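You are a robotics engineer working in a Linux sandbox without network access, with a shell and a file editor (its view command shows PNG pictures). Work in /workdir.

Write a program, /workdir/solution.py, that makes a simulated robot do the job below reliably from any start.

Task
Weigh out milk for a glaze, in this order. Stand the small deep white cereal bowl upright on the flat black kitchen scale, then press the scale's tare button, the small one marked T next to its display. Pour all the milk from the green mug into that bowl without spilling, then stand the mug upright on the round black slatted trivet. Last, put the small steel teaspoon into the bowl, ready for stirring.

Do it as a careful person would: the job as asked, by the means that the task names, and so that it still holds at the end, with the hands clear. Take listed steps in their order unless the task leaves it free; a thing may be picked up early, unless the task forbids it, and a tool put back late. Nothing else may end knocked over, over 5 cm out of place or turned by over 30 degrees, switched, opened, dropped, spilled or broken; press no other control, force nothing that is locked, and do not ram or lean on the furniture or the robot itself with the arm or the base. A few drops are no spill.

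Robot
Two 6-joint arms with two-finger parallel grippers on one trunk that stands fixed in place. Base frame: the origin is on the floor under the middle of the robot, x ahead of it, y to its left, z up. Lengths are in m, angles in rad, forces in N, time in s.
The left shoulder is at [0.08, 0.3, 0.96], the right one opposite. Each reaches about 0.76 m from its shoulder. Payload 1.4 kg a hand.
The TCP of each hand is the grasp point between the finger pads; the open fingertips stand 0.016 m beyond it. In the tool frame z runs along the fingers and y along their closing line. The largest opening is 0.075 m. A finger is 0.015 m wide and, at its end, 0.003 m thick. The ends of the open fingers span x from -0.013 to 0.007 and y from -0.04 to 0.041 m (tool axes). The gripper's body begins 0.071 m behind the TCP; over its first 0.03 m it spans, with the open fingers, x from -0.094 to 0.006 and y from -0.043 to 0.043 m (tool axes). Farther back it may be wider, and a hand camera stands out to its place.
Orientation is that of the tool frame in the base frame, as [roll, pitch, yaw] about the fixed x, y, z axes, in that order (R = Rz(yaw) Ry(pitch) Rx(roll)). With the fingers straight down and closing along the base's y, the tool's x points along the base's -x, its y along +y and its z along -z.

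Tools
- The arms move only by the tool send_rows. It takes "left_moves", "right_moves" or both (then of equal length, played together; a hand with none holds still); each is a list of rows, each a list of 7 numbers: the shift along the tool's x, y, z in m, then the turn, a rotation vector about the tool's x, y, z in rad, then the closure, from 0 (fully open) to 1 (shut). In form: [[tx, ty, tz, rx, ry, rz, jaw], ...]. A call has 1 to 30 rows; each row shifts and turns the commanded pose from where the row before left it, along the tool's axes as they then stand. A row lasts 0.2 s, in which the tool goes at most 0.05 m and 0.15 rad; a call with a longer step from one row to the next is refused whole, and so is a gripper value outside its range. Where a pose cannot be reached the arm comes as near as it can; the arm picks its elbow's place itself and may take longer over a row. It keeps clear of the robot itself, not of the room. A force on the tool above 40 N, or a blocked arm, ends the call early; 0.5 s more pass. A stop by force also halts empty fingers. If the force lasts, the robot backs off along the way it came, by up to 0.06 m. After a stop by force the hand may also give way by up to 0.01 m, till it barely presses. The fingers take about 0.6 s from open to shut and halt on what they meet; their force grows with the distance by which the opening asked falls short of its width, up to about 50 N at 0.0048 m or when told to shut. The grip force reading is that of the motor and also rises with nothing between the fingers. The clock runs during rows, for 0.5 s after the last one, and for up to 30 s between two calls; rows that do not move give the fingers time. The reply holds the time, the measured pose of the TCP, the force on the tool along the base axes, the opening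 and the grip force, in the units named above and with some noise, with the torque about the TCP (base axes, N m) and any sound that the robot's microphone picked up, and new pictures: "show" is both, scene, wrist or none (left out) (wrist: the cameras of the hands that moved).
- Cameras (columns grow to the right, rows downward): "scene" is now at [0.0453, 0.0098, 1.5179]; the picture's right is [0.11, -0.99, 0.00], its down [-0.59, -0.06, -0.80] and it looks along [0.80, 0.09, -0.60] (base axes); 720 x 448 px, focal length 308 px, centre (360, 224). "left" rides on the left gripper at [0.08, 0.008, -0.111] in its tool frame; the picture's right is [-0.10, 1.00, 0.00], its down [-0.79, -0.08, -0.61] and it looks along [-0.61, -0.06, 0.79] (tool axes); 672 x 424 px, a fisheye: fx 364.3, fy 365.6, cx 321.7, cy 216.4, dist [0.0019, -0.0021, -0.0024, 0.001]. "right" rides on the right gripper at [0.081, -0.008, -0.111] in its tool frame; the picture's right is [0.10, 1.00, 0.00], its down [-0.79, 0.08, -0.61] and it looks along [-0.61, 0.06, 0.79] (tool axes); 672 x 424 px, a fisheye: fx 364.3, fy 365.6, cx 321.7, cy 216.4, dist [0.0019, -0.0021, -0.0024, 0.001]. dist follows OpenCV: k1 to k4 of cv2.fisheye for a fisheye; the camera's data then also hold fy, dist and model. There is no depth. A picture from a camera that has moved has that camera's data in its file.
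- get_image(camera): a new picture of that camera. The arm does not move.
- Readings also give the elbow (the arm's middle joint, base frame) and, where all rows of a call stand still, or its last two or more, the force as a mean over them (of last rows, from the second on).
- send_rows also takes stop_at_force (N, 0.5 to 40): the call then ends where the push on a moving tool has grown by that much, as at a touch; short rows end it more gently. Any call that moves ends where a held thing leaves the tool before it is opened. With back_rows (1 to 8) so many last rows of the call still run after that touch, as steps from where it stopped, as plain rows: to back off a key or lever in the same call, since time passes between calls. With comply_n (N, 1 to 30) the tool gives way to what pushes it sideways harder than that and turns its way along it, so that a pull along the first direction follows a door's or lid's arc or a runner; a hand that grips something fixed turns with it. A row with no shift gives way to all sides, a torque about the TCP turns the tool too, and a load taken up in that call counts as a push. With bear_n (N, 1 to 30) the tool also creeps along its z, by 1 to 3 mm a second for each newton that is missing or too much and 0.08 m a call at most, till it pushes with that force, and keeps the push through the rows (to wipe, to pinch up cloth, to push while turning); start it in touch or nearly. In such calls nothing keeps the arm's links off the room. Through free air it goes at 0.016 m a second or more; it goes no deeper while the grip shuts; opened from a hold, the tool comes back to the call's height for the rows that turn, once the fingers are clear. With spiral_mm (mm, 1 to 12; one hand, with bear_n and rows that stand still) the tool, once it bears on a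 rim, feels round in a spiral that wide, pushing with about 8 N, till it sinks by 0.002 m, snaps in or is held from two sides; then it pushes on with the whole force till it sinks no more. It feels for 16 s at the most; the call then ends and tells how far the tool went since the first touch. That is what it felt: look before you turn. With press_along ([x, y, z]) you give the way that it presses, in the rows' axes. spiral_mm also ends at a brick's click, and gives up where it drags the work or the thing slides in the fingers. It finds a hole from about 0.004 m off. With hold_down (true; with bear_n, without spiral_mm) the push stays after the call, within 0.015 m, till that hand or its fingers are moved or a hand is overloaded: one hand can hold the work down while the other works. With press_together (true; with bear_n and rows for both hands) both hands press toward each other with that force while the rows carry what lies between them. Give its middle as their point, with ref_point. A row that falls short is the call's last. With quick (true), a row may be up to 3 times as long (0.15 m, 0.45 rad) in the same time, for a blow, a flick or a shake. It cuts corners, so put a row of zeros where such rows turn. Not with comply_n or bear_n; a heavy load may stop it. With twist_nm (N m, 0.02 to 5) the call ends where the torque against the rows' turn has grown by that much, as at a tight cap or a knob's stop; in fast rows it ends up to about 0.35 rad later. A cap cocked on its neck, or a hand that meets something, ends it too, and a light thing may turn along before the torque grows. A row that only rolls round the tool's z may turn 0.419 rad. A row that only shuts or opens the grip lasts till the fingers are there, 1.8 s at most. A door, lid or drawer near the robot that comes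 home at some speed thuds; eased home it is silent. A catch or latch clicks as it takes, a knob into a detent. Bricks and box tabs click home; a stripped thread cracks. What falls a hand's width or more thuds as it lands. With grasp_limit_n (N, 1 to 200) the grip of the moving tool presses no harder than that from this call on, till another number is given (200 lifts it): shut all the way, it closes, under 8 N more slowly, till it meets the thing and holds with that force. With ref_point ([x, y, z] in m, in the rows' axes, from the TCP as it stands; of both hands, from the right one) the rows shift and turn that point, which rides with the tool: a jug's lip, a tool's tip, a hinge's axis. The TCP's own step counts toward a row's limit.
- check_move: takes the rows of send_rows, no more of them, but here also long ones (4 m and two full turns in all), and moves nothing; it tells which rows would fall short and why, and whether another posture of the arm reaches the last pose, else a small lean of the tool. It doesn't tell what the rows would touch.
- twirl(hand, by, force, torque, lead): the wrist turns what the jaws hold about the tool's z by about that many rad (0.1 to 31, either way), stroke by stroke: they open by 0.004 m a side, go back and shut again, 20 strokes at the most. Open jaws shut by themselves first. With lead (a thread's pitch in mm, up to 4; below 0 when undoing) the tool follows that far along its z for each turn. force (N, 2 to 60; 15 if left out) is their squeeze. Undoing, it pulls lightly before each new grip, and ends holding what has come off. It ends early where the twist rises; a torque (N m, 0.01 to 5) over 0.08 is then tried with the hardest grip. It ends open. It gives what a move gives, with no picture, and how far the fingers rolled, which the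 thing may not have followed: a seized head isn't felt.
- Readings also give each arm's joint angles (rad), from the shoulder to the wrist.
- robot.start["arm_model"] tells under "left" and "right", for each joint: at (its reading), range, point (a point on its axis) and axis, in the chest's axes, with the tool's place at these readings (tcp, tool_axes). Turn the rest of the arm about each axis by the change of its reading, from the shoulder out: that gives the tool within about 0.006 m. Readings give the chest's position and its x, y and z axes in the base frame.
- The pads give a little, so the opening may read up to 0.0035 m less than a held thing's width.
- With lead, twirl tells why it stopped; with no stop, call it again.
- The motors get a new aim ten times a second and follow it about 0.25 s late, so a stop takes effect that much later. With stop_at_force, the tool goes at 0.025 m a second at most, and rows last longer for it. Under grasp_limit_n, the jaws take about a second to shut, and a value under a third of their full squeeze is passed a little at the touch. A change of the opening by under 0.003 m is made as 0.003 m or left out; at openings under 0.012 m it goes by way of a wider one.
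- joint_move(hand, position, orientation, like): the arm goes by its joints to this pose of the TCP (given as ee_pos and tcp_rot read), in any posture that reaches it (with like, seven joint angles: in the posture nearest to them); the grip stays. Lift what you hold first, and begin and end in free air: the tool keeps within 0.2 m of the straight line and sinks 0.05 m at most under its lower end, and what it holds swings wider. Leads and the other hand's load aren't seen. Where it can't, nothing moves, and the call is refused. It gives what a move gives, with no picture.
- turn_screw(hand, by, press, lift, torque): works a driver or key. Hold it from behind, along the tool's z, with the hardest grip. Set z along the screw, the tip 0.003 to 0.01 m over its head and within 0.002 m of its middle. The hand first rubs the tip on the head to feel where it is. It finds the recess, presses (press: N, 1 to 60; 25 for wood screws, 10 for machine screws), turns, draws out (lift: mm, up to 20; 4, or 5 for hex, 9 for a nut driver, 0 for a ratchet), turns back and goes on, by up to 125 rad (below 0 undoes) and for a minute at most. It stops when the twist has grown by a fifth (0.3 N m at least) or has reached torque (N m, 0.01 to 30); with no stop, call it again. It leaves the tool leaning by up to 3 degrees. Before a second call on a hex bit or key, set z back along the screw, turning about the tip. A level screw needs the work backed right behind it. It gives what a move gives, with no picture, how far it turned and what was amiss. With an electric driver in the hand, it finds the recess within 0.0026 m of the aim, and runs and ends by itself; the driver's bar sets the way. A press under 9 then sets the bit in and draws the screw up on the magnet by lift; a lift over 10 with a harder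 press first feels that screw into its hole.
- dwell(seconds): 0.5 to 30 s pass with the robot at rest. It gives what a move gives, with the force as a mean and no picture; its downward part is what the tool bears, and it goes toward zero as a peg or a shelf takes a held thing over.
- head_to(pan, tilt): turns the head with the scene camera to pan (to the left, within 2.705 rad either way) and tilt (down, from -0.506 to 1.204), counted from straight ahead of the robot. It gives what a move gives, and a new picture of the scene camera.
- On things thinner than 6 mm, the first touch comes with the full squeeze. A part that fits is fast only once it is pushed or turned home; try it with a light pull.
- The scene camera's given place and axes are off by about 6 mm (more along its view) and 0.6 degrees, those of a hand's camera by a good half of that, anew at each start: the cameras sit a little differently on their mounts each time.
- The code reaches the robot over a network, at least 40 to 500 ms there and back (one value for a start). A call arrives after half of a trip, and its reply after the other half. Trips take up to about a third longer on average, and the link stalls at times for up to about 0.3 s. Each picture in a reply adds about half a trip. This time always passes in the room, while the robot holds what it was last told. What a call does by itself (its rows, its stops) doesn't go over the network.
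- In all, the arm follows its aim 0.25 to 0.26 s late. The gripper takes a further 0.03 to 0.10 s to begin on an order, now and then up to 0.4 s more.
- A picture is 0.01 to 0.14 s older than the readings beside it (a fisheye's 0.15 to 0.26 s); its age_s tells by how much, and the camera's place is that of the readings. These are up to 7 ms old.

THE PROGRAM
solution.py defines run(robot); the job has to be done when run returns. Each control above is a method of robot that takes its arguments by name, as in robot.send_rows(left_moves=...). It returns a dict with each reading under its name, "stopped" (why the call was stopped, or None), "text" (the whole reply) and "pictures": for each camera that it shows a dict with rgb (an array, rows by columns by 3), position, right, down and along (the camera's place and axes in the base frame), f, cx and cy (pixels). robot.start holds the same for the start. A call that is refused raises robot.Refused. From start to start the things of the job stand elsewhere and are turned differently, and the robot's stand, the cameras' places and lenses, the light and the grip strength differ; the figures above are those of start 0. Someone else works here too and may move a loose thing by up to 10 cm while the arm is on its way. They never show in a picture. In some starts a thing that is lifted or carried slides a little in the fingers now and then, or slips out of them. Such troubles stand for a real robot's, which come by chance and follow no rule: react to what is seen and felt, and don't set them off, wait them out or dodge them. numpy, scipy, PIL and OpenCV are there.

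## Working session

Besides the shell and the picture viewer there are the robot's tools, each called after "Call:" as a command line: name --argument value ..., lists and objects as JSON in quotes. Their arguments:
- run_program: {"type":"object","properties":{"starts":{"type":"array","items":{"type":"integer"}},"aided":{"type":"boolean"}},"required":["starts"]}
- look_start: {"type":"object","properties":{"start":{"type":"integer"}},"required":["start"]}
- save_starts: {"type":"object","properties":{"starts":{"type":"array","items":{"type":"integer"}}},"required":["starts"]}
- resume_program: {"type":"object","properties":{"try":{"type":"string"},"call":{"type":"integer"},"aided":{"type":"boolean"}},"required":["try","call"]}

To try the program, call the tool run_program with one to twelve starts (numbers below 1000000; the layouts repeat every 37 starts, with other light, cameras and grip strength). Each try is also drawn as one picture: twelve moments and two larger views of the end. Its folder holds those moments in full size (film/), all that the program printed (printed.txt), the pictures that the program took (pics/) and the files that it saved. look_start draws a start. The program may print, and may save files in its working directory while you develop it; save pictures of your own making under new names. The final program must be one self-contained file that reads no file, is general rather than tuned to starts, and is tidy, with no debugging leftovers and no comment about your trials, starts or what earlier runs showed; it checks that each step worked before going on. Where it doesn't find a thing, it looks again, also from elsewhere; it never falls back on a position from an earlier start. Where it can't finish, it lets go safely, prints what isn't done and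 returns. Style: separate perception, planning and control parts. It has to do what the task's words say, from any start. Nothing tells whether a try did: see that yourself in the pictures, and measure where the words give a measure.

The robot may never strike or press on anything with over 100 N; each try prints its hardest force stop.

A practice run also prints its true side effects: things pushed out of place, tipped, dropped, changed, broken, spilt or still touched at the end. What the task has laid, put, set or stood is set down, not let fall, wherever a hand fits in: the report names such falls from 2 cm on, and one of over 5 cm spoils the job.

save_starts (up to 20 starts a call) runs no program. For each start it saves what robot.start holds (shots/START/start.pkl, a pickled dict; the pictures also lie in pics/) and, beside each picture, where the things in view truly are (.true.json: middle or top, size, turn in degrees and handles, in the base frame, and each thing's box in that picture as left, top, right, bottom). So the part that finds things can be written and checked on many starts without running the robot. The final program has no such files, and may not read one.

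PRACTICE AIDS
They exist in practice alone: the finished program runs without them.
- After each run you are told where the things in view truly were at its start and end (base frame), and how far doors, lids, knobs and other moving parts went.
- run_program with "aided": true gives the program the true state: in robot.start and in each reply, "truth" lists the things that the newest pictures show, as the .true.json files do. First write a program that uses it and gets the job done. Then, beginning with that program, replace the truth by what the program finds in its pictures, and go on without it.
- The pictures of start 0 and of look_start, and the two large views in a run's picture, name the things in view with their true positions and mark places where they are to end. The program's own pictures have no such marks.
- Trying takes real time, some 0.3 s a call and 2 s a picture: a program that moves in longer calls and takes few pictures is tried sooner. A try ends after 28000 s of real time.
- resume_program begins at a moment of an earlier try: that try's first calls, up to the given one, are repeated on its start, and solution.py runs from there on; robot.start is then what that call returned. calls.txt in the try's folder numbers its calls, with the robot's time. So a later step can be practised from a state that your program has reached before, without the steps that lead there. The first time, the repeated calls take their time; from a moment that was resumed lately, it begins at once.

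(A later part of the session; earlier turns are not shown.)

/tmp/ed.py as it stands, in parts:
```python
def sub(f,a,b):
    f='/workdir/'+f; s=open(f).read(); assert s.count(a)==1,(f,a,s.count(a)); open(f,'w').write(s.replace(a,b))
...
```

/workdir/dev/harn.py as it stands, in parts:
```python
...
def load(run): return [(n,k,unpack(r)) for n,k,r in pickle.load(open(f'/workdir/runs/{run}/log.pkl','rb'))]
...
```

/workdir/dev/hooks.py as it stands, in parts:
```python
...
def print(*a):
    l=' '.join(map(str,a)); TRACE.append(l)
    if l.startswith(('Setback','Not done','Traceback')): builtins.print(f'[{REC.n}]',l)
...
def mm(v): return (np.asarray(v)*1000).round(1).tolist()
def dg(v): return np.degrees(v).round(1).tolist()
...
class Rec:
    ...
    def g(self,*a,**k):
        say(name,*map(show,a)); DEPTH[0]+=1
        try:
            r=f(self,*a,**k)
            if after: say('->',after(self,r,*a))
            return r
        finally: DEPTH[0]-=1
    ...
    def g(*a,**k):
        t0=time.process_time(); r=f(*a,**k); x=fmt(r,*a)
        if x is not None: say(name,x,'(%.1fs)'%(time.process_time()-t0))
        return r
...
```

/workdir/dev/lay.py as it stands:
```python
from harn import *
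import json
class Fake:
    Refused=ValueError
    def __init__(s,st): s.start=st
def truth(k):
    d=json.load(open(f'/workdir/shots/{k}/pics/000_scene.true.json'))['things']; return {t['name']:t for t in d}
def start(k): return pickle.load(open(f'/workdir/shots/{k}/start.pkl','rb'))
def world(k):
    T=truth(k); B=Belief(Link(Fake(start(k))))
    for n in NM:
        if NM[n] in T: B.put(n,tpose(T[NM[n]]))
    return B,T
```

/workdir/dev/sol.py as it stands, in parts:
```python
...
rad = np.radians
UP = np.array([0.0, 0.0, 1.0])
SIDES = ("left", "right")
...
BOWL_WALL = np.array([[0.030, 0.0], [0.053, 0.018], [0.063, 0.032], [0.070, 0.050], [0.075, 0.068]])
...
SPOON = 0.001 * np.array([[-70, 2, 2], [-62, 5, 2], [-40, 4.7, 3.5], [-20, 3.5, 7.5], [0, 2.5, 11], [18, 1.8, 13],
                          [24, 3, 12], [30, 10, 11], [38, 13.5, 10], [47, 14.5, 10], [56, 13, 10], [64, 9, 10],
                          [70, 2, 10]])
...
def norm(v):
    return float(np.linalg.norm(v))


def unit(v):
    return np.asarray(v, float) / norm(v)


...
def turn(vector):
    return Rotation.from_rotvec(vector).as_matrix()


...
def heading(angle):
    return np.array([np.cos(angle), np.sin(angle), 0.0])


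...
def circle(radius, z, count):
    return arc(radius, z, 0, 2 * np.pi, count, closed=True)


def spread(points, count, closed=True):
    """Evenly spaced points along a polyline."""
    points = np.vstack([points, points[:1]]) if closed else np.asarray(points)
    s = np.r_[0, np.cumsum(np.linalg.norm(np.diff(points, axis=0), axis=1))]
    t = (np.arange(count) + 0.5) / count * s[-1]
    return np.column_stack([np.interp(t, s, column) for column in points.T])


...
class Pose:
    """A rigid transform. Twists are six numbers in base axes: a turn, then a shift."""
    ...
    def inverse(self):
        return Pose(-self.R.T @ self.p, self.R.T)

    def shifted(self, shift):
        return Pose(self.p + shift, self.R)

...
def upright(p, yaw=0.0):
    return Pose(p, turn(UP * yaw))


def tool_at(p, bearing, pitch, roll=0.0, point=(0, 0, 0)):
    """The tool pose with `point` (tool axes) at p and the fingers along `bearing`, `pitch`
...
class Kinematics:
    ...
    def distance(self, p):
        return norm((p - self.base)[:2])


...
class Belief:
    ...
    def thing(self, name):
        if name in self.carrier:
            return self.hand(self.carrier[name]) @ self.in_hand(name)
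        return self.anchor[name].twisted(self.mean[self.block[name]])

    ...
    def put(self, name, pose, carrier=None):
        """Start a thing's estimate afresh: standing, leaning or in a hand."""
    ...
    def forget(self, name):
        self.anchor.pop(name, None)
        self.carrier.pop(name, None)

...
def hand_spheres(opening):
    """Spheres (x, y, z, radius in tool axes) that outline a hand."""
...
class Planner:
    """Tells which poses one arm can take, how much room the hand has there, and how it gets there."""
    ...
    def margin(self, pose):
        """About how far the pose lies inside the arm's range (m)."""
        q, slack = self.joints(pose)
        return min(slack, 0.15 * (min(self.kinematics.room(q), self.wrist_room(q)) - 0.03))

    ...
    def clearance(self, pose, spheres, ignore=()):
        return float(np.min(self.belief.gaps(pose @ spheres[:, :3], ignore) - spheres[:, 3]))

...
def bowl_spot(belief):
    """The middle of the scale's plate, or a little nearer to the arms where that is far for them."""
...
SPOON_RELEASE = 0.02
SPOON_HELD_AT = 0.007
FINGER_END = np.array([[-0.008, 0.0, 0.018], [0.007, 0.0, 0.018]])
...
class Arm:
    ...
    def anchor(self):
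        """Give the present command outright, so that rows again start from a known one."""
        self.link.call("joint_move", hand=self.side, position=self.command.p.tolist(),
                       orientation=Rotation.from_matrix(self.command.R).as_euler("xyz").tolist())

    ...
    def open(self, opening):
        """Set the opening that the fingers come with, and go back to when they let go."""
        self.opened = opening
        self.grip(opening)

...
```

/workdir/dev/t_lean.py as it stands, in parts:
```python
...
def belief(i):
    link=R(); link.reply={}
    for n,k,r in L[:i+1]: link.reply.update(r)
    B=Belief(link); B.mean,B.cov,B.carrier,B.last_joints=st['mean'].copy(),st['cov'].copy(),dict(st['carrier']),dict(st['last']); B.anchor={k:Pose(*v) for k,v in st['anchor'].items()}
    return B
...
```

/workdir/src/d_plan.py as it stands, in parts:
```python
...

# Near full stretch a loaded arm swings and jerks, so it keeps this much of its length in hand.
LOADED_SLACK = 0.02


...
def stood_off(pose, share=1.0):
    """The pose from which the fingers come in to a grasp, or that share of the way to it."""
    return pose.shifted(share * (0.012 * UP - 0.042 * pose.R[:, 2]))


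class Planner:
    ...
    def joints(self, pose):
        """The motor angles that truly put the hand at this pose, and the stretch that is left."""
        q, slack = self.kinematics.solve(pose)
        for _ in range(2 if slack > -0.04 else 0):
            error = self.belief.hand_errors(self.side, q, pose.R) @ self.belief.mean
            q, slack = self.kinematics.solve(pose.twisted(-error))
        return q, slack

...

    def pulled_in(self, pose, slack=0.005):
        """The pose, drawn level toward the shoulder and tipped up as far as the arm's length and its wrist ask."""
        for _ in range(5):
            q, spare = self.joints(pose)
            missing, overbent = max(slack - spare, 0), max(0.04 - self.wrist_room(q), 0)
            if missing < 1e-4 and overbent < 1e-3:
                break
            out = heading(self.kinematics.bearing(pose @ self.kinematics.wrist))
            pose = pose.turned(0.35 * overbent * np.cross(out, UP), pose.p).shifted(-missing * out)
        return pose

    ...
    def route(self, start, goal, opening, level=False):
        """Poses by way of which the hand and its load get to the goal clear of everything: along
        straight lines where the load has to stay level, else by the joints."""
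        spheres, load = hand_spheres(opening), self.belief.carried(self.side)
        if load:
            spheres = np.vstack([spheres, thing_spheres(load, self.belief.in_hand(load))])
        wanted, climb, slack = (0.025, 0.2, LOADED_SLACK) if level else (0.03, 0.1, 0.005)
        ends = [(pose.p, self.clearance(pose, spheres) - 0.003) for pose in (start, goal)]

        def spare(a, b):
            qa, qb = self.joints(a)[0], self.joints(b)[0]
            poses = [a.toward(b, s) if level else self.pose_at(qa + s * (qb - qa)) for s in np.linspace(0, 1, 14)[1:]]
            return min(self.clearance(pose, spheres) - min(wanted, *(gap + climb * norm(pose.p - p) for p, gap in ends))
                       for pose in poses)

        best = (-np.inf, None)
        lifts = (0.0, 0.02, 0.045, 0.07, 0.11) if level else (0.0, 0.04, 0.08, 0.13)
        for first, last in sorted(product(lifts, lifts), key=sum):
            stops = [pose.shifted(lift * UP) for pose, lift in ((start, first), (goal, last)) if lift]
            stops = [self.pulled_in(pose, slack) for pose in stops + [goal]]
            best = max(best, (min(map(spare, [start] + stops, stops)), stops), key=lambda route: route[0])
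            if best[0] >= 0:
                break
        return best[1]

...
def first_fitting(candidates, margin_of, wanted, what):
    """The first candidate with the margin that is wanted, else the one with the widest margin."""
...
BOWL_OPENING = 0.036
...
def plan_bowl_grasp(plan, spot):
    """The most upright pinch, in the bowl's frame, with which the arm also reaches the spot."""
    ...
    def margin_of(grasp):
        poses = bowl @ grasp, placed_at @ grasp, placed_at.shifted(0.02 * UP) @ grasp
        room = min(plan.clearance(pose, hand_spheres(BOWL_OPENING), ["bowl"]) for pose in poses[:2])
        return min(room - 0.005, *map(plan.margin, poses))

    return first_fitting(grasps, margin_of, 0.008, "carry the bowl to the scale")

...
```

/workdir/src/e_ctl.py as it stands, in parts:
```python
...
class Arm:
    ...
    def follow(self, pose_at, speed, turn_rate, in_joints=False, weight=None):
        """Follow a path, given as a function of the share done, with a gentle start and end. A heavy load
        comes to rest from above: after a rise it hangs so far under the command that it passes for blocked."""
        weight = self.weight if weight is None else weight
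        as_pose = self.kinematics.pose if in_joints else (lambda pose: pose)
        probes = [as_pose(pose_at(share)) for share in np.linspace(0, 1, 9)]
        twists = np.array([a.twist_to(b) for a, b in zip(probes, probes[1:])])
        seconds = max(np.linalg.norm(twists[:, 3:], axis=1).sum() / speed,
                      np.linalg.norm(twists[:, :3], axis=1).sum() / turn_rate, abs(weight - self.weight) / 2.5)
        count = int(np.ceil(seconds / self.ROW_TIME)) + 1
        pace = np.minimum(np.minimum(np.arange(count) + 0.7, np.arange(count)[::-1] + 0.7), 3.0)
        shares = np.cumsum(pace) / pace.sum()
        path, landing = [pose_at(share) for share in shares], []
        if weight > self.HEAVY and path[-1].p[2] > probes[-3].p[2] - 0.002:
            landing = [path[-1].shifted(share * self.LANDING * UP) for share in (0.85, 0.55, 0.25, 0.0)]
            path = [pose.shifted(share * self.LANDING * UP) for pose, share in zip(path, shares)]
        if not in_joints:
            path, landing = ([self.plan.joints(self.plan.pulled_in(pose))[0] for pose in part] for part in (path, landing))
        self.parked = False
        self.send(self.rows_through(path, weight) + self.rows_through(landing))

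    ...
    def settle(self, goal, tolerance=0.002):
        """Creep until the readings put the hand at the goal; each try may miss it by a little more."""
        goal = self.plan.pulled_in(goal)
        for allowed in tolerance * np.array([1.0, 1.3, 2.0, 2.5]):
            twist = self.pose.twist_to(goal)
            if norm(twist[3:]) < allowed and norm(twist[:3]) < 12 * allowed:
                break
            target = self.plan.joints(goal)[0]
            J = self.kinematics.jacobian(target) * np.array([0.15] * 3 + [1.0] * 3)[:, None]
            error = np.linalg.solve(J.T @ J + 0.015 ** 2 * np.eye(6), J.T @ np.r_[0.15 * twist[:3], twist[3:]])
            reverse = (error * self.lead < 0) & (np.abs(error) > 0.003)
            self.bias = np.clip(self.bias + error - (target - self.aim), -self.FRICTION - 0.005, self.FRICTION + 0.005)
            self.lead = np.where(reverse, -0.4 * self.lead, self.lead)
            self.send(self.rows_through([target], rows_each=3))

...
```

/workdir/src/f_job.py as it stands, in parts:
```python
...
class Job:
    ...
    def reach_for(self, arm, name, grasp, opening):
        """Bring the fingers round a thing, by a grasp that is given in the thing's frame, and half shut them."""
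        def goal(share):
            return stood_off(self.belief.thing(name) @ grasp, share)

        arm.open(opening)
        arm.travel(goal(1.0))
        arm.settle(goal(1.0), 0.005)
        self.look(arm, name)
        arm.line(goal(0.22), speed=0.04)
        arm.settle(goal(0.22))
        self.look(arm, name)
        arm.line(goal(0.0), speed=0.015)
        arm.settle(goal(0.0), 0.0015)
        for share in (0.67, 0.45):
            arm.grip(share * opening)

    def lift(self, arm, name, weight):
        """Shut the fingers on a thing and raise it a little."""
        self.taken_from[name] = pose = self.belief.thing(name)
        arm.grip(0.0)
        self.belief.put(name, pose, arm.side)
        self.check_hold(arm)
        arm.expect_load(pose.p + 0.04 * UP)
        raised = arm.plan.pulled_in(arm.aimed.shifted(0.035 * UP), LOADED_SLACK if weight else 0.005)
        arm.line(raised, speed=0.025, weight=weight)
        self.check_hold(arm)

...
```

```bash
cd /workdir; for r in 039_start15 039_start31 041_start36 043_start45 046_start57 046_start64; do echo "=== $r"; grep -v "stops so far" runs/$r/trace.txt | grep -B7 -A12 "held thing left\|not in the fingers" | grep "lift\|locate spoon\|Setback\|true\|steel_in\|=====" | cut -c1-110; done; tail -20 runs/046_start64/printed.txt | cut -c1-400
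```

```text
=== 039_start15
[ 16    35]  locate spoon True [493.9, 182.7, 880.0] 90.0 0.24 | scale [6.1, 2.3] 0.3 bowl [7.3, 0.4] mug [8.6
[ 22    45]  lift left spoon 0.0
Setback: the spoon is not in the fingers.
[ 29    63] ===== lay_spoon
[ 31    67] steel_in_bowl 9.479571523367143e-05 (0.0s)
[ 33    74] steel_in_bowl 0.0 (0.0s)
[ 46    97]  lift left spoon 0.0
[ 48   102]   true (22, 0.875)
Setback: send_rows was stopped: stopped in row 12 (left hand): the held thing left the tool; the commanded pos
[ 61   127] ===== lay_spoon
[ 63   131] steel_in_bowl 9.479571523367143e-05 (0.0s)
[ 65   137] steel_in_bowl 0.0 (0.0s)
=== 039_start31
[ 16    34]  locate spoon True [485.8, 186.0, 880.0] 90.5 0.18 | scale [-7.1, -0.5] 0.2 bowl [-6.6, -1.5] mug 
[ 23    44]  lift left spoon 0.0
Setback: send_rows was stopped: stopped in row 9 (left hand): the held thing left the tool; the commanded pose
[ 36    66] ===== lay_spoon
[ 38    70] steel_in_bowl 0.0 (0.0s)
[ 40    77] steel_in_bowl 0.0 (0.0s)
=== 041_start36
[ 37    72]  lift left spoon 0.0
[ 39    80]   true (74, 0.872)
Setback: send_rows was stopped: stopped in row 30 (left hand): the held thing left the tool; the commanded pos
[ 51   106] ===== lay_spoon
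[ 53   110] steel_in_bowl 0.00037918286093468573 (0.0s)
=== 043_start45
[ 22    34] lift left bowl 3.0
Setback: send_rows was stopped: stopped in row 11 (left hand): the held thing left the tool; the commanded pos
[ 35    55] ===== stand_bowl
[ 36    56]  locate spoon True [523.9, 200.0, 880.0] 89.5 0.28 | scale [8.7, -0.4] -0.3 bowl [10.4, -1.0] mug 
[ 55    85]  true (8, 0.908)
Setback: send_rows was stopped: stopped in row 10 (left hand): the held thing left the tool; the commanded pos
[ 69   105] ===== stand_bowl
=== 046_start57
[123   203]  locate spoon True [497.5, 328.2, 880.0] -96.5 0.26 | scale [-11.5, 9.5] 0.7 bowl [-11.4, 9.4] mug
[137   222]  lift left spoon 0.0
Setback: the spoon is not in the fingers.
[144   233] ===== lay_spoon
[146   237] steel_in_bowl 0.0004739785761683572 (0.0s)
[148   244] steel_in_bowl 0.0 (0.0s)
=== 046_start64
[136   236]  lift left spoon 0.0
[138   240]   true (16, 0.911)
Setback: send_rows was stopped: stopped in row 7 (left hand): the held thing left the tool; the commanded pose
[150   262] ===== lay_spoon
[152   267] steel_in_bowl 0.00037918286093468573 (0.0s)
[154   274] steel_in_bowl 0.0 (0.0s)
[13] Setback: the bowl is not where it was.
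[139] Setback: send_rows was stopped: stopped in row 7 (left hand): the held thing left the tool; the commanded pose is now the measured one.
[182   325] cpu 16
```

```bash
cd /workdir; grep -v "stops so far" runs/046_start64/trace.txt | sed -n '/\[136 /,$p' | cut -c1-150 | head -40; cat dev/p_spoon.py; cat dev/harn.py; cat dev/t_spv.py | head -40
```

```text
[136   236]  lift left spoon 0.0
[136   236]   tip in spoon frame [9.6, -2.3, 3.6] force [5.5, -2.9, 3.6] 0
[137   238]   grip 0.0 -> 5.0
[138   240]   true (16, 0.911)
[138   240]   -> opening 5.0 weight 0.0
[138   240] plan_spoon_rest pitch 42.0 slope 41.0 (1.2s)
      #139> stopped in row 7 (left hand): the held thing left the tool; the commanded pose is now the measured one
Setback: send_rows was stopped: stopped in row 7 (left hand): the held thing left the tool; the commanded pose is now the measured one.
[139   244] recover
[140   245]  withdraw left
[145   255]  withdraw right
[149   261]  survey
[150   262]   scene {'scale': 0.77, 'trivet': 0.96, 'bowl': 0.94, 'mug': 0.65} | scale [-2.0, -2.2] -0.7 bowl [-0.7, -2.5] mug [-6.6, -0.9] -2.3 trive
[150   262] ===== lay_spoon
[150   262] view left bowl 50 -20 70
[152   267]  left {'scale': 1.0, 'trivet': 0.85, 'bowl': 0.98, 'mug': 0.62} hand [0.4, 1.9, 1.5] 0.3 | scale [-2.1, -1.7] -0.7 bowl [-1.0, -2.1] mug [
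[152   267] steel_in_bowl 0.00037918286093468573 (0.0s)
[152   267] view left bowl 50 20 -70
[154   274]  left {'scale': 1.0, 'bowl': 0.98} hand [-0.1, -0.2, 0.6] 0.1 | scale [-2.0, -1.7] -0.7 bowl [-1.0, -2.0] mug [-7.2, -0.3] -2.3 trivet [-8
[154   274] steel_in_bowl 0.0 (0.0s)
[156   279] take_spoon
[156   279]  survey spoon bowl
[157   280]   scene {'scale': 0.76, 'trivet': 0.98, 'bowl': 0.94, 'mug': 0.64} | scale [-2.1, -1.7] -0.7 bowl [-1.0, -2.0] mug [-7.2, -0.2] -2.3 trive
[157   280]   locate spoon True [518.0, 125.7, 880.0] 88.5 0.28 | scale [-2.1, -1.7] -0.7 bowl [-1.0, -2.0] mug [-7.2, -0.2] -2.3 trivet [-8.7, 1.8] s
[157   280]  plan_spoon_grasp pitch 75.6 near finger up -8.0 lean 11.9 (0.1s)
[159   285]  left {'scale': 1.0, 'bowl': 1.0} hand [-0.1, -1.1, -1.7] 0.0 | scale [-1.8, -2.0] -0.7 bowl [-0.7, -2.3] mug [-7.1, -0.5] -2.3 trivet [-8
[159   285]  locate spoon True [520.5, 131.4, 880.0] 86.5 0.16 | scale [-1.8, -2.0] -0.7 bowl [-0.7, -2.3] mug [-7.1, -0.5] -2.3 trivet [-8.6, 1.5] sp
[159   285]  plan_spoon_grasp pitch 75.6 near finger up -8.0 lean 11.9 (0.0s)
[165   295]  lift left spoon 0.0
[165   295]   tip in spoon frame [9.1, -1.9, 4.9] force [5.1, -2.2, 1.8] 13
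[166   296]   grip 0.0 -> 4.6
[167   299]   true (3, 0.907)
[167   299]   -> opening 4.6 weight 0.0
[167   299] plan_spoon_rest pitch 42.0 slope 40.5 (1.0s)
[168   303] lag left [-0.9, -0.6, 8.3] [0.0, -0.6, -0.4, -0.2, -0.1, 0.3] lead [-0.2, -0.8, -0.7, -0.4, -0.4, 0.3]
[170   305] left {'trivet': 0.67, 'bowl': 0.89, 'mug': 0.64} hand [-0.9, -1.0, 1.6] 0.4 | scale [-1.7, -2.1] -0.7 bowl [-0.6, -2.4] mug [-7.1, -0.7] -
[171   305] scene {'scale': 0.93, 'trivet': 0.94, 'bowl': 0.78, 'mug': 0.65} | scale [-1.7, -2.1] -0.7 bowl [-0.6, -2.4] mug [-7.0, -0.6] -2.3 trivet 
[174   310] left {'trivet': 0.35, 'bowl': 1.0, 'mug': 0.58} hand [0.2, -0.3, -0.5] 0.0 | scale [-1.7, -2.1] -0.7 bowl [-0.6, -2.4] mug [-7.0, -0.7] -2
[175   310] scene {'scale': 0.89, 'trivet': 0.98, 'mug': 0.62} | scale [-1.7, -2.1] -0.7 bowl [-0.6, -2.4] mug [-7.0, -0.6] -2.3 trivet [-8.4, 1.3] sp
[178   317] view left bowl 50 -20 70
Job.TRIES=3
def _sb(self):
    self.survey(*OUTLINED,"spoon"); arm=self.left
    arm.grip(0.0,7.5); say('EMPTY',mm(arm.opening)); arm.open(FULL_OPENING)
    self.view(arm,"scale",60); self.view(arm,"bowl",65,-15,-50); arm.park()
Job.stand_bowl=_sb
Job.press_tare=Job.pour_milk=Job.stand_mug=lambda self:None
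import pickle,cv2,numpy as np,inspect
from sol import *
NM={'scale':'kitchen scale','bowl':'cereal bowl','mug':'mug','trivet':'trivet','spoon':'teaspoon'}
def tpose(t):
    a=rad(t['yaw']); c=np.array([*t['centre'][:2],t['foot_top_z'][0]])
    return upright(c-(0.019*heading(a) if t['name']=='mug' else 0),a)
def pack(r):
    r=dict(r); r['pictures']={c:{**p,'rgb':cv2.imencode('.png',p['rgb'])[1]} for c,p in r.get('pictures',{}).items()}; return r
def unpack(r):
    r=dict(r); r['pictures']={c:{**p,'rgb':cv2.imdecode(p['rgb'],1)} for c,p in r.get('pictures',{}).items()}; return r
class Rec:
    def __init__(s,robot): s._r=robot; s.start=robot.start; s.Refused=robot.Refused; s.log=[('start',{},pack(robot.start))]; s.truth={t['name']:t for t in robot.start.get('truth',[])}
    def __getattr__(s,n):
        def f(**k):
            r=getattr(s._r,n)(**k); s.log.append((n,k,pack(r))); s.truth.update({t['name']:t for t in r.get('truth') or []})
            for l in r['text'].split('\n'):
                if not l.startswith(('t:','left_','right_','chest','head','left joints','right joints')) and n!='get_image': print(f'    #{len(s.log)-1}>',l[:200])
            return r
        return f
    def save(s): pickle.dump(s.log,open('log.pkl','wb'))
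def load(run): return [(n,k,unpack(r)) for n,k,r in pickle.load(open(f'/workdir/runs/{run}/log.pkl','rb'))]
def overlay(B,pic,names):
    im=cv2.resize(pic.reply['pictures'][pic.source]['rgb'][...,::-1],None,fx=1,fy=1).copy(); im[pic.free<.5]//=2
    for n in names:
        if n=='fingers' or B.knows(n):
            for o,P in B.curves(pic,n):
                for u in o.seen(pic.camera,P)[0]: cv2.circle(im,tuple(np.round(np.clip(u,-1e4,1e4)).astype(int).tolist()),1,(0,0,255),-1)
    return im
def mm(v): return (np.asarray(v)*1000).round(1)
def dg(v): return np.degrees(v).round(1)
from lay import *
import sys
for k in range(37):
    B,T=world(k); L=Planner('left',B)
    spot=bowl_spot(B); B.put('bowl',upright(spot)); B.put('mug',B.thing('trivet').shifted(.018*UP))
    g=plan_spoon_grasp(L); o=[k,mm(B.thing('spoon').p[:2]),dg(B.thing('spoon').yaw)]
    for a,h in ((.04,.045),(.02,.06),(.04,.07),(.06,.06)):
        P=L.pulled_in(B.thing('spoon')@g.shifted([a,0,h])); o+=[mm(L.clearance(P,hand_spheres(FULL_OPENING)))]
    print(*o,'grasp',mm(L.clearance(B.thing('spoon')@g,hand_spheres(SPOON_OPENING),['spoon','table'])))
```

```bash
cd /workdir; cp -r src dev/src_048; cat dev/ed.py; cat > dev/t_rest2.py <<'E'
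from lay import *
import sys,time,sol
def rest(plan,pitches,rolls,lift):
    bowl, in_hand = plan.belief.thing("bowl"), plan.belief.in_hand("spoon")
    bearing, shaft = plan.kinematics.bearing(bowl.p), spread(SPOON * [1, 0, 1], 40, closed=False)
    wall = bowl @ np.vstack([circle(radius - 0.002, z, 72) for radius, z in [*spread(BOWL_WALL[2:], 6, False), BOWL_WALL[-1]]])
    hand, options = hand_spheres(SPOON_RELEASE), []
    for swing, pitch, roll in product(range(-45, 46, 15), pitches, rolls):
        pose = tool_at(bowl.p + (0.013+lift) * UP, bearing + rad(swing), rad(pitch), rad(roll), in_hand @ shaft[-1])
        along = (pose @ in_hand).R[:, 0]
        slope = np.arctan2(-along[2], norm(along[:2]))
        for past in (0.02, 0.01, 0.0, -0.01) if rad(32) < slope < rad(60) else ():
            options.append((slope - 4 * past + 0.1 * abs(rad(swing)), pose.shifted(past * unit(along * [1, 1, 0])),(int(dg(slope)),past,swing,pitch,roll)))
    def off_wall(points):
        return np.linalg.norm(points[:, None] - wall, axis=-1).min(1) - 0.002
    def margin_of(pose):
        room = min(plan.margin(pose), plan.margin(pose.shifted(0.05 * UP)) + 0.01)
        for stage in (pose, pose.shifted(-0.015 * pose.R[:, 2])) if room > 0 else ():
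            room = min(room, np.min(off_wall(stage @ hand[:, :3]) - hand[:, 3]), plan.clearance(stage, hand, ["bowl"]))
        return min(room, off_wall(pose @ in_hand @ shaft).min() + 0.003) if room > 0 else room
    best=(-1,None)
    for _,p,i in sorted(options,key=lambda o:o[0]):
        m=margin_of(p)
        if m>best[0]: best=(m,i)
        if m>=.008: break
    return mm(best[0]),best[1]
for k in (7,34,25):
  B,T=world(k); L=Planner('left',B)
  spot=bowl_spot(B); B.put('bowl',upright(spot)); B.put('mug',B.thing('trivet').shifted(.018*UP)); print(k,spot,L.kinematics.distance(spot))
  for end,lean in ((1,28),(1,12),(1,0),(1,-12),(1,-24),(1,-36),(-1,28),(-1,36),(-1,44),(-1,52)):
    R=turn([0,-rad(lean),0])@np.diag([end,-end,-1]); g=Pose(np.array([SPOON_HELD_AT,0,0])-np.r_[0.011*R[:2,2],min(FINGER_END@R[2])],R)
    B.forget('spoon'); B.anchor['spoon']=g.inverse(); B.carrier['spoon']='left'; t=time.time()
    print('  ',end,lean,*[rest(L,range(0,73,6),range(-115,116,5),l) for l in (0,.012)],'%.0fs'%(time.time()-t),flush=True)
E
cd dev; OMP_NUM_THREADS=1 python t_rest2.py
```

```text
def sub(f,a,b):
    f='/workdir/'+f; s=open(f).read(); assert s.count(a)==1,(f,a,s.count(a)); open(f,'w').write(s.replace(a,b))
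def between(f,a,b,new):
    f='/workdir/'+f; s=open(f).read(); assert s.count(a)==1,(a,s.count(a)); i=s.index(a); j=s.index(b,i) if b else len(s); open(f,'w').write(s[:i]+new+s[j:])
7 [0.66818038 0.12127581 0.898     ] 0.6340891291806036
   1 28 (np.float64(8.3), (43, 0.02, -30, 48, 55)) (np.float64(10.4), (40, 0.02, 0, 42, -60)) 4s
   1 12 (np.float64(11.4), (44, 0.02, -15, 42, 40)) (np.float64(12.3), (37, 0.02, -15, 42, 50)) 3s
   1 0 (np.float64(12.9), (44, 0.02, 0, 36, -30)) (np.float64(12.1), (38, 0.02, 0, 36, -40)) 2s
   1 -12 (np.float64(10.0), (38, 0.02, 0, 36, -20)) (np.float64(13.6), (34, 0.02, 0, 36, -30)) 1s
   1 -24 (np.float64(8.8), (41, 0.02, 0, 24, -10)) (np.float64(10.3), (32, 0.02, 0, 30, -20)) 2s
   1 -36 (np.float64(1.8), (36, 0.02, 15, 18, 0)) (np.float64(8.2), (35, 0.02, 0, 18, -5)) 5s
   -1 28 (np.float64(-0.3), (35, -0.01, 0, 36, -115)) (np.float64(2.6), (36, 0.02, 15, 54, 115)) 2s
   -1 36 (np.float64(-0.1), (41, -0.01, 0, 48, -115)) (np.float64(8.5), (33, 0.02, 0, 54, -100)) 2s
   -1 44 (np.float64(2.9), (36, 0.02, 0, 54, -95)) (np.float64(9.7), (34, 0.02, 0, 54, -90)) 3s
   -1 52 (np.float64(5.1), (37, 0.02, 0, 54, -85)) (np.float64(8.4), (39, 0.02, 0, 54, -90)) 5s
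34 [0.6886421  0.09045707 0.898     ] 0.6625190704515
   1 28 (np.float64(11.1), (55, 0.02, 0, 36, 40)) (np.float64(10.4), (40, 0.02, -15, 42, 60)) 5s
   1 12 (np.float64(10.1), (50, 0.02, -15, 36, 35)) (np.float64(12.4), (43, 0.02, -15, 36, 45)) 4s
   1 0 (np.float64(8.5), (48, 0.02, 0, 30, 30)) (np.float64(13.2), (45, 0.02, 0, 30, 35)) 4s
   1 -12 (np.float64(10.2), (41, 0.02, 0, 30, -25)) (np.float64(9.5), (36, 0.02, 0, 30, -35)) 1s
   1 -24 (np.float64(8.9), (41, 0.02, 0, 24, -10)) (np.float64(10.1), (32, 0.02, -15, 30, 20)) 1s
   1 -36 (np.float64(1.8), (36, 0.02, 15, 18, 0)) (np.float64(9.5), (35, 0.02, 15, 18, -5)) 4s
   -1 28 (np.float64(-0.1), (35, -0.01, 0, 36, -115)) (np.float64(-0.1), (35, -0.01, 0, 36, -115)) 2s
   -1 36 (np.float64(-0.2), (35, 0.0, -30, 48, -105)) (np.float64(2.6), (41, 0.02, -15, 48, -115)) 3s
   -1 44 (np.float64(-0.6), (34, -0.01, -15, 54, -90)) (np.float64(3.5), (33, 0.02, -15, 48, 95)) 4s
   -1 52 (np.float64(-0.0), (49, -0.01, -15, 54, -110)) (np.float64(6.2), (33, 0.02, 0, 48, -85)) 5s
25 [0.67873194 0.10591968 0.898     ] 0.6484569251405754
   1 28 (np.float64(8.3), (47, 0.02, -15, 42, 50)) (np.float64(9.9), (40, 0.02, 0, 42, 60)) 4s
   1 12 (np.float64(11.5), (50, 0.02, 0, 36, 35)) (np.float64(8.4), (37, 0.01, -30, 42, 50)) 4s
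   1 0 (np.float64(8.0), (41, 0.02, 0, 36, -35)) (np.float64(9.1), (38, 0.02, 0, 36, -40)) 1s
   1 -12 (np.float64(10.2), (41, 0.02, 0, 30, -25)) (np.float64(9.5), (36, 0.02, 0, 30, -35)) 1s
   1 -24 (np.float64(8.8), (41, 0.02, 0, 24, -10)) (np.float64(10.6), (32, 0.02, 0, 30, -20)) 1s
   1 -36 (np.float64(-0.0), (38, 0.0, 45, 12, 20)) (np.float64(6.9), (35, 0.02, -45, 18, 10)) 7s
   -1 28 (np.float64(-0.1), (35, -0.01, 0, 36, -115)) (np.float64(0.6), (33, 0.0, 0, 54, 110)) 2s
   -1 36 (np.float64(-0.1), (42, -0.01, 0, 54, -115)) (np.float64(3.3), (39, 0.0, 0, 54, 110)) 3s
   -1 44 (np.float64(3.1), (36, 0.02, 0, 54, -95)) (np.float64(6.1), (42, 0.0, 0, 54, -105)) 4s
   -1 52 (np.float64(3.4), (44, 0.02, 0, 54, -100)) (np.float64(8.4), (47, 0.0, 0, 54, -105)) 5s
```

```bash
cd /workdir/dev; cat > x.py <<'E'
from ed import *
P='src/d_plan.py'; C='src/e_ctl.py'; J='src/f_job.py'
sub(P,'''# Near full stretch a loaded arm swings and jerks, so it keeps this much of its length in hand.
LOADED_SLACK = 0.02
''','''# Near full stretch an arm swings and jerks, so it keeps some of its length in hand: this much with a load,
# this much without one, and this much where a thing cannot be reached otherwise.
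LOADED_SLACK, FREE_SLACK, LEAST_SLACK = 0.02, 0.011, 0.005
''')
sub(P,'def pulled_in(self, pose, slack=0.005):','def pulled_in(self, pose, slack=FREE_SLACK):')
sub(P,'(0.03, 0.1, 0.005)','(0.03, 0.1, FREE_SLACK)')
sub(C,'self.plan.joints(self.plan.pulled_in(pose))[0] for pose in part] for part in (path, landing))','self.plan.joints(self.plan.pulled_in(pose, LEAST_SLACK))[0] for pose in part]\n                             for part in (path, landing))')
sub(C,'goal = self.plan.pulled_in(goal)','goal = self.plan.pulled_in(goal, LEAST_SLACK)')
sub(J,'LOADED_SLACK if weight else 0.005','LOADED_SLACK if weight else FREE_SLACK')
sub(J,'arm.settle(goal(1.0), 0.005)','arm.settle(arm.plan.pulled_in(goal(1.0)), 0.005)')
sub(P,'''        poses = bowl @ grasp, placed_at @ grasp, placed_at.shifted(0.02 * UP) @ grasp
        room = min(plan.clearance(pose, hand_spheres(BOWL_OPENING), ["bowl"]) for pose in poses[:2])
        return min(room - 0.005, *map(plan.margin, poses))

    return first_fitting(grasps, margin_of, 0.008, "carry the bowl to the scale")''','''        poses = bowl @ grasp, placed_at @ grasp, placed_at.shifted(0.02 * UP) @ grasp, stood_off(bowl @ grasp)
        room = min(plan.clearance(pose, hand_spheres(BOWL_OPENING), ["bowl"]) for pose in poses[:2])
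        return min(room - 0.002, *map(plan.margin, poses))

    return first_fitting(grasps, margin_of, FREE_SLACK, "carry the bowl to the scale")''')
E
python x.py; bash mk.sh 2>/dev/null || (cd ..; bash dev/mk.sh); cat > t_bowl.py <<'E'
from lay import *
import sys
rng=np.random.default_rng(0)
for k in range(37):
    B,T=world(k); L=Planner('left',B); b=B.thing('bowl'); o=[k]
    out=heading(L.kinematics.bearing(b.p))
    for d in (0,.05,.1):
        B.put('bowl',b.shifted(d*out)); spot=bowl_spot(B)
        try:
            g=plan_bowl_grasp(L,spot); bb=B.thing('bowl'); pl=upright(spot,bb.yaw+L.kinematics.bearing(spot)-L.kinematics.bearing(bb.p))
            o+=['| r %.3f pitch %d slack'%(L.kinematics.distance(bb.p),dg(np.arcsin(-g.R[2,2]))),*[int(1e3*L.joints(p)[1]) for p in (bb@g,stood_off(bb@g),pl@g)]]
        except Setback as e: o+=['|',e]
    print(*o)
E
OMP_NUM_THREADS=1 python t_bowl.py
```

```text
0 | r 0.654 pitch 43 slack 40 50 20 | r 0.704 pitch 32 slack 14 23 41 | there is no way to carry the bowl to the scale
1 | r 0.625 pitch 37 slack 78 82 23 | r 0.675 pitch 37 slack 31 38 23 | r 0.725 pitch 26 slack 15 37 56
2 | r 0.606 pitch 37 slack 95 99 24 | r 0.656 pitch 37 slack 49 55 24 | r 0.706 pitch 32 slack 12 22 35
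3 | r 0.629 pitch 55 slack 26 19 28 | r 0.679 pitch 43 slack 15 20 64 | r 0.729 pitch 26 slack 11 33 112
4 | r 0.564 pitch 37 slack 134 134 23 | r 0.614 pitch 37 slack 88 92 23 | r 0.664 pitch 37 slack 42 48 23
5 | r 0.572 pitch 49 slack 99 96 24 | r 0.622 pitch 49 slack 54 54 24 | r 0.672 pitch 43 slack 23 27 40
6 | r 0.599 pitch 49 slack 74 72 26 | r 0.649 pitch 49 slack 28 29 26 | r 0.699 pitch 37 slack 14 29 61
7 | r 0.628 pitch 49 slack 36 30 23 | r 0.678 pitch 43 slack 17 22 50 | r 0.728 pitch 26 slack 13 34 97
8 | r 0.637 pitch 43 slack 55 58 27 | r 0.687 pitch 37 slack 20 27 40 | r 0.737 pitch 26 slack 4 25 74
9 | r 0.625 pitch 49 slack 50 50 31 | r 0.675 pitch 43 slack 19 24 46 | r 0.725 pitch 26 slack 15 37 93
10 | r 0.516 pitch 55 slack 127 113 28 | r 0.566 pitch 55 slack 84 73 28 | r 0.616 pitch 55 slack 39 31 28
11 | r 0.620 pitch 55 slack 35 27 28 | r 0.670 pitch 43 slack 24 28 64 | r 0.720 pitch 26 slack 20 41 112
12 | r 0.644 pitch 37 slack 60 65 20 | r 0.694 pitch 37 slack 13 20 20 | there is no way to carry the bowl to the scale
13 | r 0.590 pitch 37 slack 110 112 26 | r 0.640 pitch 37 slack 64 69 26 | r 0.690 pitch 37 slack 17 24 26
14 | r 0.572 pitch 55 slack 82 77 23 | r 0.622 pitch 55 slack 37 34 23 | r 0.672 pitch 43 slack 23 27 55
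15 | r 0.534 pitch 49 slack 132 126 20 | r 0.584 pitch 49 slack 87 85 20 | r 0.634 pitch 49 slack 42 42 20
16 | r 0.595 pitch 43 slack 93 94 19 | r 0.645 pitch 43 slack 47 51 19 | r 0.695 pitch 37 slack 12 20 31
17 | r 0.628 pitch 55 slack 27 21 30 | r 0.678 pitch 43 slack 16 21 65 | r 0.728 pitch 26 slack 12 34 113
18 | r 0.619 pitch 43 slack 73 81 20 | r 0.669 pitch 43 slack 27 37 20 | r 0.719 pitch 32 slack 10 29 52
19 | r 0.603 pitch 49 slack 70 69 30 | r 0.653 pitch 49 slack 25 26 30 | r 0.703 pitch 37 slack 11 26 64
20 | r 0.609 pitch 55 slack 45 37 22 | r 0.659 pitch 49 slack 19 21 42 | r 0.709 pitch 32 slack 20 38 92
21 | r 0.588 pitch 49 slack 84 82 27 | r 0.638 pitch 49 slack 39 39 27 | r 0.688 pitch 37 slack 19 26 55
22 | r 0.543 pitch 49 slack 111 100 22 | r 0.593 pitch 49 slack 67 59 22 | r 0.643 pitch 49 slack 22 16 22
23 | r 0.580 pitch 49 slack 92 89 26 | r 0.630 pitch 49 slack 46 46 26 | r 0.680 pitch 43 slack 15 20 42
24 | r 0.619 pitch 37 slack 83 87 20 | r 0.669 pitch 37 slack 37 43 20 | r 0.719 pitch 26 slack 21 42 54
25 | r 0.642 pitch 49 slack 35 36 22 | r 0.692 pitch 37 slack 15 22 49 | there is no way to carry the bowl to the scale
26 | r 0.563 pitch 55 slack 90 84 22 | r 0.613 pitch 55 slack 45 42 22 | r 0.663 pitch 49 slack 16 17 39
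27 | r 0.565 pitch 55 slack 88 82 21 | r 0.615 pitch 55 slack 43 40 21 | r 0.665 pitch 49 slack 14 15 38
28 | r 0.576 pitch 37 slack 122 124 25 | r 0.626 pitch 37 slack 77 81 25 | r 0.676 pitch 37 slack 30 37 25
29 | r 0.618 pitch 49 slack 57 57 24 | r 0.668 pitch 49 slack 11 13 24 | r 0.718 pitch 32 slack 11 30 73
30 | r 0.624 pitch 43 slack 66 69 29 | r 0.674 pitch 43 slack 20 25 29 | r 0.724 pitch 26 slack 16 38 76
31 | r 0.516 pitch 55 slack 127 113 32 | r 0.566 pitch 55 slack 83 73 32 | r 0.616 pitch 55 slack 39 31 32
32 | r 0.610 pitch 43 slack 80 81 30 | r 0.660 pitch 43 slack 33 37 30 | r 0.710 pitch 32 slack 19 37 64
33 | r 0.615 pitch 43 slack 74 76 23 | r 0.665 pitch 43 slack 28 32 23 | r 0.715 pitch 32 slack 13 32 57
34 | r 0.634 pitch 43 slack 58 60 24 | r 0.684 pitch 43 slack 11 16 24 | r 0.734 pitch 26 slack 7 29 70
35 | r 0.645 pitch 49 slack 32 33 22 | r 0.695 pitch 37 slack 12 19 50 | there is no way to carry the bowl to the scale
36 | r 0.683 pitch 26 slack 56 76 21 | r 0.733 pitch 26 slack 7 29 21 | there is no way to carry the bowl to the scale
```

```bash
cd /workdir/dev; cat > t_moves.py <<'E'
from harn import *
import glob
for f in sorted(glob.glob('/workdir/runs/04[1-8]*/log.pkl')):
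    try: L=pickle.load(open(f,'rb'))
    except Exception: continue
    last={}; held=False
    for i,(n,k,r) in enumerate(L):
        for t in r.get('truth') or []:
            c=np.array(t['centre']); nm=t['name']
            if nm in last:
                c0,y0,i0=last[nm]; d=c-c0
                near=min(norm(np.array(L[j][2].get(s+'_ee_pos',[0,0,0]))-c0) for j in range(i0,i+1) for s in SIDES)
                if norm(d[:2])>.015 and near>.1: print(f.split('/')[3],nm,i0,i,mm(c0[:2]),'->',mm(c[:2]),'d',mm(norm(d)),'turn',round((t['yaw']-y0+180)%360-180))
            last[nm]=(c,t['yaw'],i)
E
OMP_NUM_THREADS=1 python t_moves.py
```

```text
Traceback (most recent call last):
  File "/workdir/dev/t_moves.py", line 14, in <module>
    last[nm]=(c,t['yaw'],i)
                ~^^^^^^^
KeyError: 'yaw'
```

```bash
cd /workdir/dev; sed -i "s/t\['yaw'\]/t.get('yaw',0)/g" t_moves.py; OMP_NUM_THREADS=1 python t_moves.py; ls -d ../runs/04[1-8]* | wc -l
```

```text
041_start10 cereal bowl 9 10 [569. 382.] -> [613. 356.] d 51.1 turn 1
041_start28 cereal bowl 15 16 [633. 361.] -> [717. 403.] d 93.9 turn -4
041_start36 cereal bowl 9 10 [738. 218.] -> [778. 308.] d 98.5 turn -2
042_start10 cereal bowl 9 10 [569. 382.] -> [642. 333.] d 87.9 turn 0
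043_start41 cereal bowl 23 24 [629. 328.] -> [670.  48.] d 283.2 turn -26
043_start41 mug 111 112 [715.  10.] -> [ 709. -104.] d 187.7 turn -43
043_start42 cereal bowl 21 22 [627. 386.] -> [656. 117.] d 271.3 turn -25
043_start42 mug 85 86 [714.  84.] -> [712. -42.] d 167.9 turn -43
043_start43 cereal bowl 21 22 [657. 388.] -> [670. 134.] d 255.9 turn -23
043_start43 mug 110 111 [688.  85.] -> [695. -33.] d 156.1 turn -29
043_start45 cereal bowl 57 58 [710. 308.] -> [693. 223.] d 92.1 turn 22
043_start46 cereal bowl 22 23 [685. 395.] -> [654. 120.] d 277.3 turn -26
043_start46 mug 81 82 [727.  19.] -> [720.  82.] d 96.7 turn 39
043_start46 mug 84 85 [720.  82.] -> [718. -33.] d 181.2 turn -42
043_start73 mug 128 129 [735. -34.] -> [ 724. -150.] d 149.7 turn -28
044_start45 cereal bowl 19 20 [695. 226.] -> [665.  95.] d 137.3 turn -11
045_start47 cereal bowl 22 23 [571. 390.] -> [621. 112.] d 282.6 turn -30
045_start47 mug 75 76 [ 729. -150.] -> [678. -44.] d 117.6 turn -1
045_start47 mug 87 88 [670.  76.] -> [675. -43.] d 179.3 turn -45
045_start48 mug 139 140 [676. 121.] -> [685.  -5.] d 172.2 turn -42
045_start49 cereal bowl 38 39 [704. 227.] -> [662.  26.] d 205.7 turn -19
045_start49 mug 183 184 [712. -14.] -> [ 694. -139.] d 176.3 turn -44
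045_start50 cereal bowl 24 25 [653. 259.] -> [667.  56.] d 204.7 turn -18
045_start50 mug 100 101 [ 526. -118.] -> [717. -95.] d 193.0 turn -43
045_start50 mug 113 114 [722.  30.] -> [711. -97.] d 174.4 turn -45
045_start52 cereal bowl 20 21 [594. 372.] -> [653. 108.] d 271.3 turn -25
045_start52 mug 98 99 [540. -92.] -> [699. -66.] d 161.1 turn -57
045_start52 mug 110 111 [688.  54.] -> [690. -63.] d 148.9 turn -29
045_start53 cereal bowl 8 9 [653. 349.] -> [629. 303.] d 51.9 turn 0
045_start53 cereal bowl 39 40 [621. 282.] -> [671.  85.] d 204.3 turn -17
045_start53 mug 119 120 [ 567. -100.] -> [711. -82.] d 145.1 turn -55
045_start53 mug 131 132 [712.  45.] -> [705. -78.] d 150.8 turn -43
045_start54 cereal bowl 7 8 [680. 401.] -> [671. 352.] d 49.8 turn -1
045_start54 cereal bowl 39 40 [665. 349.] -> [644. 178.] d 173.8 turn -16
045_start54 mug 181 182 [679. 139.] -> [688.  13.] d 164.9 turn -41
045_start55 cereal bowl 22 23 [679. 306.] -> [684.  93.] d 214.3 turn -19
045_start55 mug 125 126 [715.  53.] -> [710. -74.] d 166.1 turn -43
046_start57 cereal bowl 23 24 [659. 402.] -> [654. 145.] d 257.7 turn -25
046_start57 mug 88 89 [684. 102.] -> [691. -24.] d 160.4 turn -42
046_start57 teaspoon 114 115 [510. 305.] -> [512. 322.] d 17.1 turn 0
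046_start58 cereal bowl 23 24 [630. 446.] -> [656. 138.] d 310.0 turn -30
046_start58 mug 138 139 [697.  96.] -> [698. -30.] d 167.3 turn -44
046_start59 cereal bowl 24 25 [607. 343.] -> [619.  54.] d 289.4 turn -29
046_start59 mug 98 99 [ 550. -115.] -> [ 679. -109.] d 129.9 turn -32
046_start59 mug 111 112 [684.  18.] -> [ 676. -106.] d 168.0 turn -45
046_start60 cereal bowl 23 24 [641. 356.] -> [662. 115.] d 242.4 turn -23
046_start60 mug 105 106 [543. -74.] -> [688. -51.] d 147.7 turn -52
046_start60 mug 110 111 [688. -51.] -> [541. -53.] d 147.1 turn -26
046_start60 mug 176 177 [545. -31.] -> [712. -35.] d 167.2 turn 32
046_start60 mug 189 190 [699.  72.] -> [710. -36.] d 174.8 turn -28
046_start61 cereal bowl 8 9 [679. 285.] -> [647. 259.] d 41.2 turn 0
046_start61 cereal bowl 9 10 [647. 259.] -> [630. 246.] d 21.4 turn 1
046_start61 cereal bowl 40 41 [635. 240.] -> [665.  33.] d 210.1 turn -17
046_start61 mug 103 104 [712.  -9.] -> [ 703. -128.] d 159.6 turn -29
046_start62 cereal bowl 40 41 [704. 333.] -> [669. 124.] d 212.6 turn -20
046_start62 mug 113 114 [562. -71.] -> [691. -48.] d 132.9 turn 44
046_start62 mug 125 126 [694.  77.] -> [695. -49.] d 164.7 turn -45
046_start63 cereal bowl 25 26 [622. 380.] -> [637. 108.] d 273.5 turn -27
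046_start63 mug 116 117 [683.  67.] -> [686. -47.] d 179.8 turn -43
046_start64 cereal bowl 11 12 [619. 382.] -> [660. 469.] d 96.2 turn 1
046_start64 cereal bowl 40 41 [654. 466.] -> [644. 135.] d 332.3 turn -32
046_start64 mug 104 105 [695.  95.] -> [700. -30.] d 162.0 turn -41
046_start65 cereal bowl 25 26 [644. 358.] -> [679.  75.] d 285.6 turn -26
046_start65 mug 79 80 [530. -82.] -> [726. -73.] d 196.2 turn 37
046_start65 mug 92 93 [732.  37.] -> [724. -76.] d 174.7 turn -40
046_start66 cereal bowl 26 27 [672. 382.] -> [659. 131.] d 253.0 turn -23
046_start66 mug 88 89 [697.  88.] -> [700. -37.] d 163.9 turn -42
047_start47 cereal bowl 5 6 [569. 386.] -> [634. 355.] d 72.0 turn 0
047_start47 cereal bowl 35 36 [638. 352.] -> [629. 104.] d 249.1 turn -25
047_start47 mug 88 89 [ 728. -150.] -> [682. -52.] d 110.5 turn -2
047_start47 mug 100 101 [672.  66.] -> [677. -50.] d 193.7 turn -45
047_start49 cereal bowl 37 38 [705. 227.] -> [666.  29.] d 201.8 turn -18
047_start49 mug 117 118 [ 546. -168.] -> [ 715. -137.] d 171.9 turn -41
047_start49 mug 130 131 [725. -11.] -> [ 705. -136.] d 176.5 turn -46
047_start57 cereal bowl 26 27 [663. 408.] -> [646. 146.] d 263.6 turn -26
047_start57 mug 89 90 [679. 102.] -> [693. -18.] d 158.1 turn -28
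048_start44 cereal bowl 30 31 [686. 351.] -> [649. 121.] d 233.7 turn -21
048_start44 mug 108 109 [702.  95.] -> [702. -32.] d 167.4 turn -44
048_start44 mug 118 119 [648. -29.] -> [ 687. -228.] d 210.1 turn -18
048_start49 cereal bowl 28 29 [706. 225.] -> [664.  25.] d 205.4 turn -17
048_start49 mug 117 118 [ 568. -158.] -> [ 705. -135.] d 139.6 turn 72
048_start49 mug 134 135 [707. -18.] -> [ 701. -137.] d 155.6 turn -28
048_start62 cereal bowl 8 9 [701. 333.] -> [727. 415.] d 86.0 turn 1
048_start68 cereal bowl 28 29 [573. 381.] -> [623. 103.] d 282.8 turn -29
048_start68 mug 136 137 [667.  63.] -> [671. -53.] d 189.7 turn -44
048_start70 cereal bowl 8 9 [668. 395.] -> [655. 445.] d 51.7 turn -1
048_start70 cereal bowl 46 47 [664. 441.] -> [669.  92.] d 349.5 turn -32
048_start70 mug 154 155 [709.  56.] -> [703. -73.] d 166.4 turn -41
048_start71 cereal bowl 28 29 [690. 398.] -> [683.  92.] d 307.1 turn -27
048_start71 mug 279 280 [735.  61.] -> [686. -58.] d 129.3 turn -36
048_start71 mug 293 294 [762.   6.] -> [732.  61.] d 87.4 turn 34
048_start71 mug 297 298 [732.  61.] -> [752. -38.] d 152.3 turn -38
048_start72 cereal bowl 33 34 [702. 352.] -> [668. 116.] d 239.4 turn -24
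048_start72 mug 110 111 [703.  81.] -> [707. -46.] d 159.9 turn -41
048_start74 cereal bowl 28 29 [719. 341.] -> [694. 104.] d 239.2 turn -20
048_start74 mug 132 133 [754.  10.] -> [706.  54.] d 123.6 turn 23
048_start74 mug 136 137 [706.  54.] -> [724. -38.] d 173.5 turn -28
47
```

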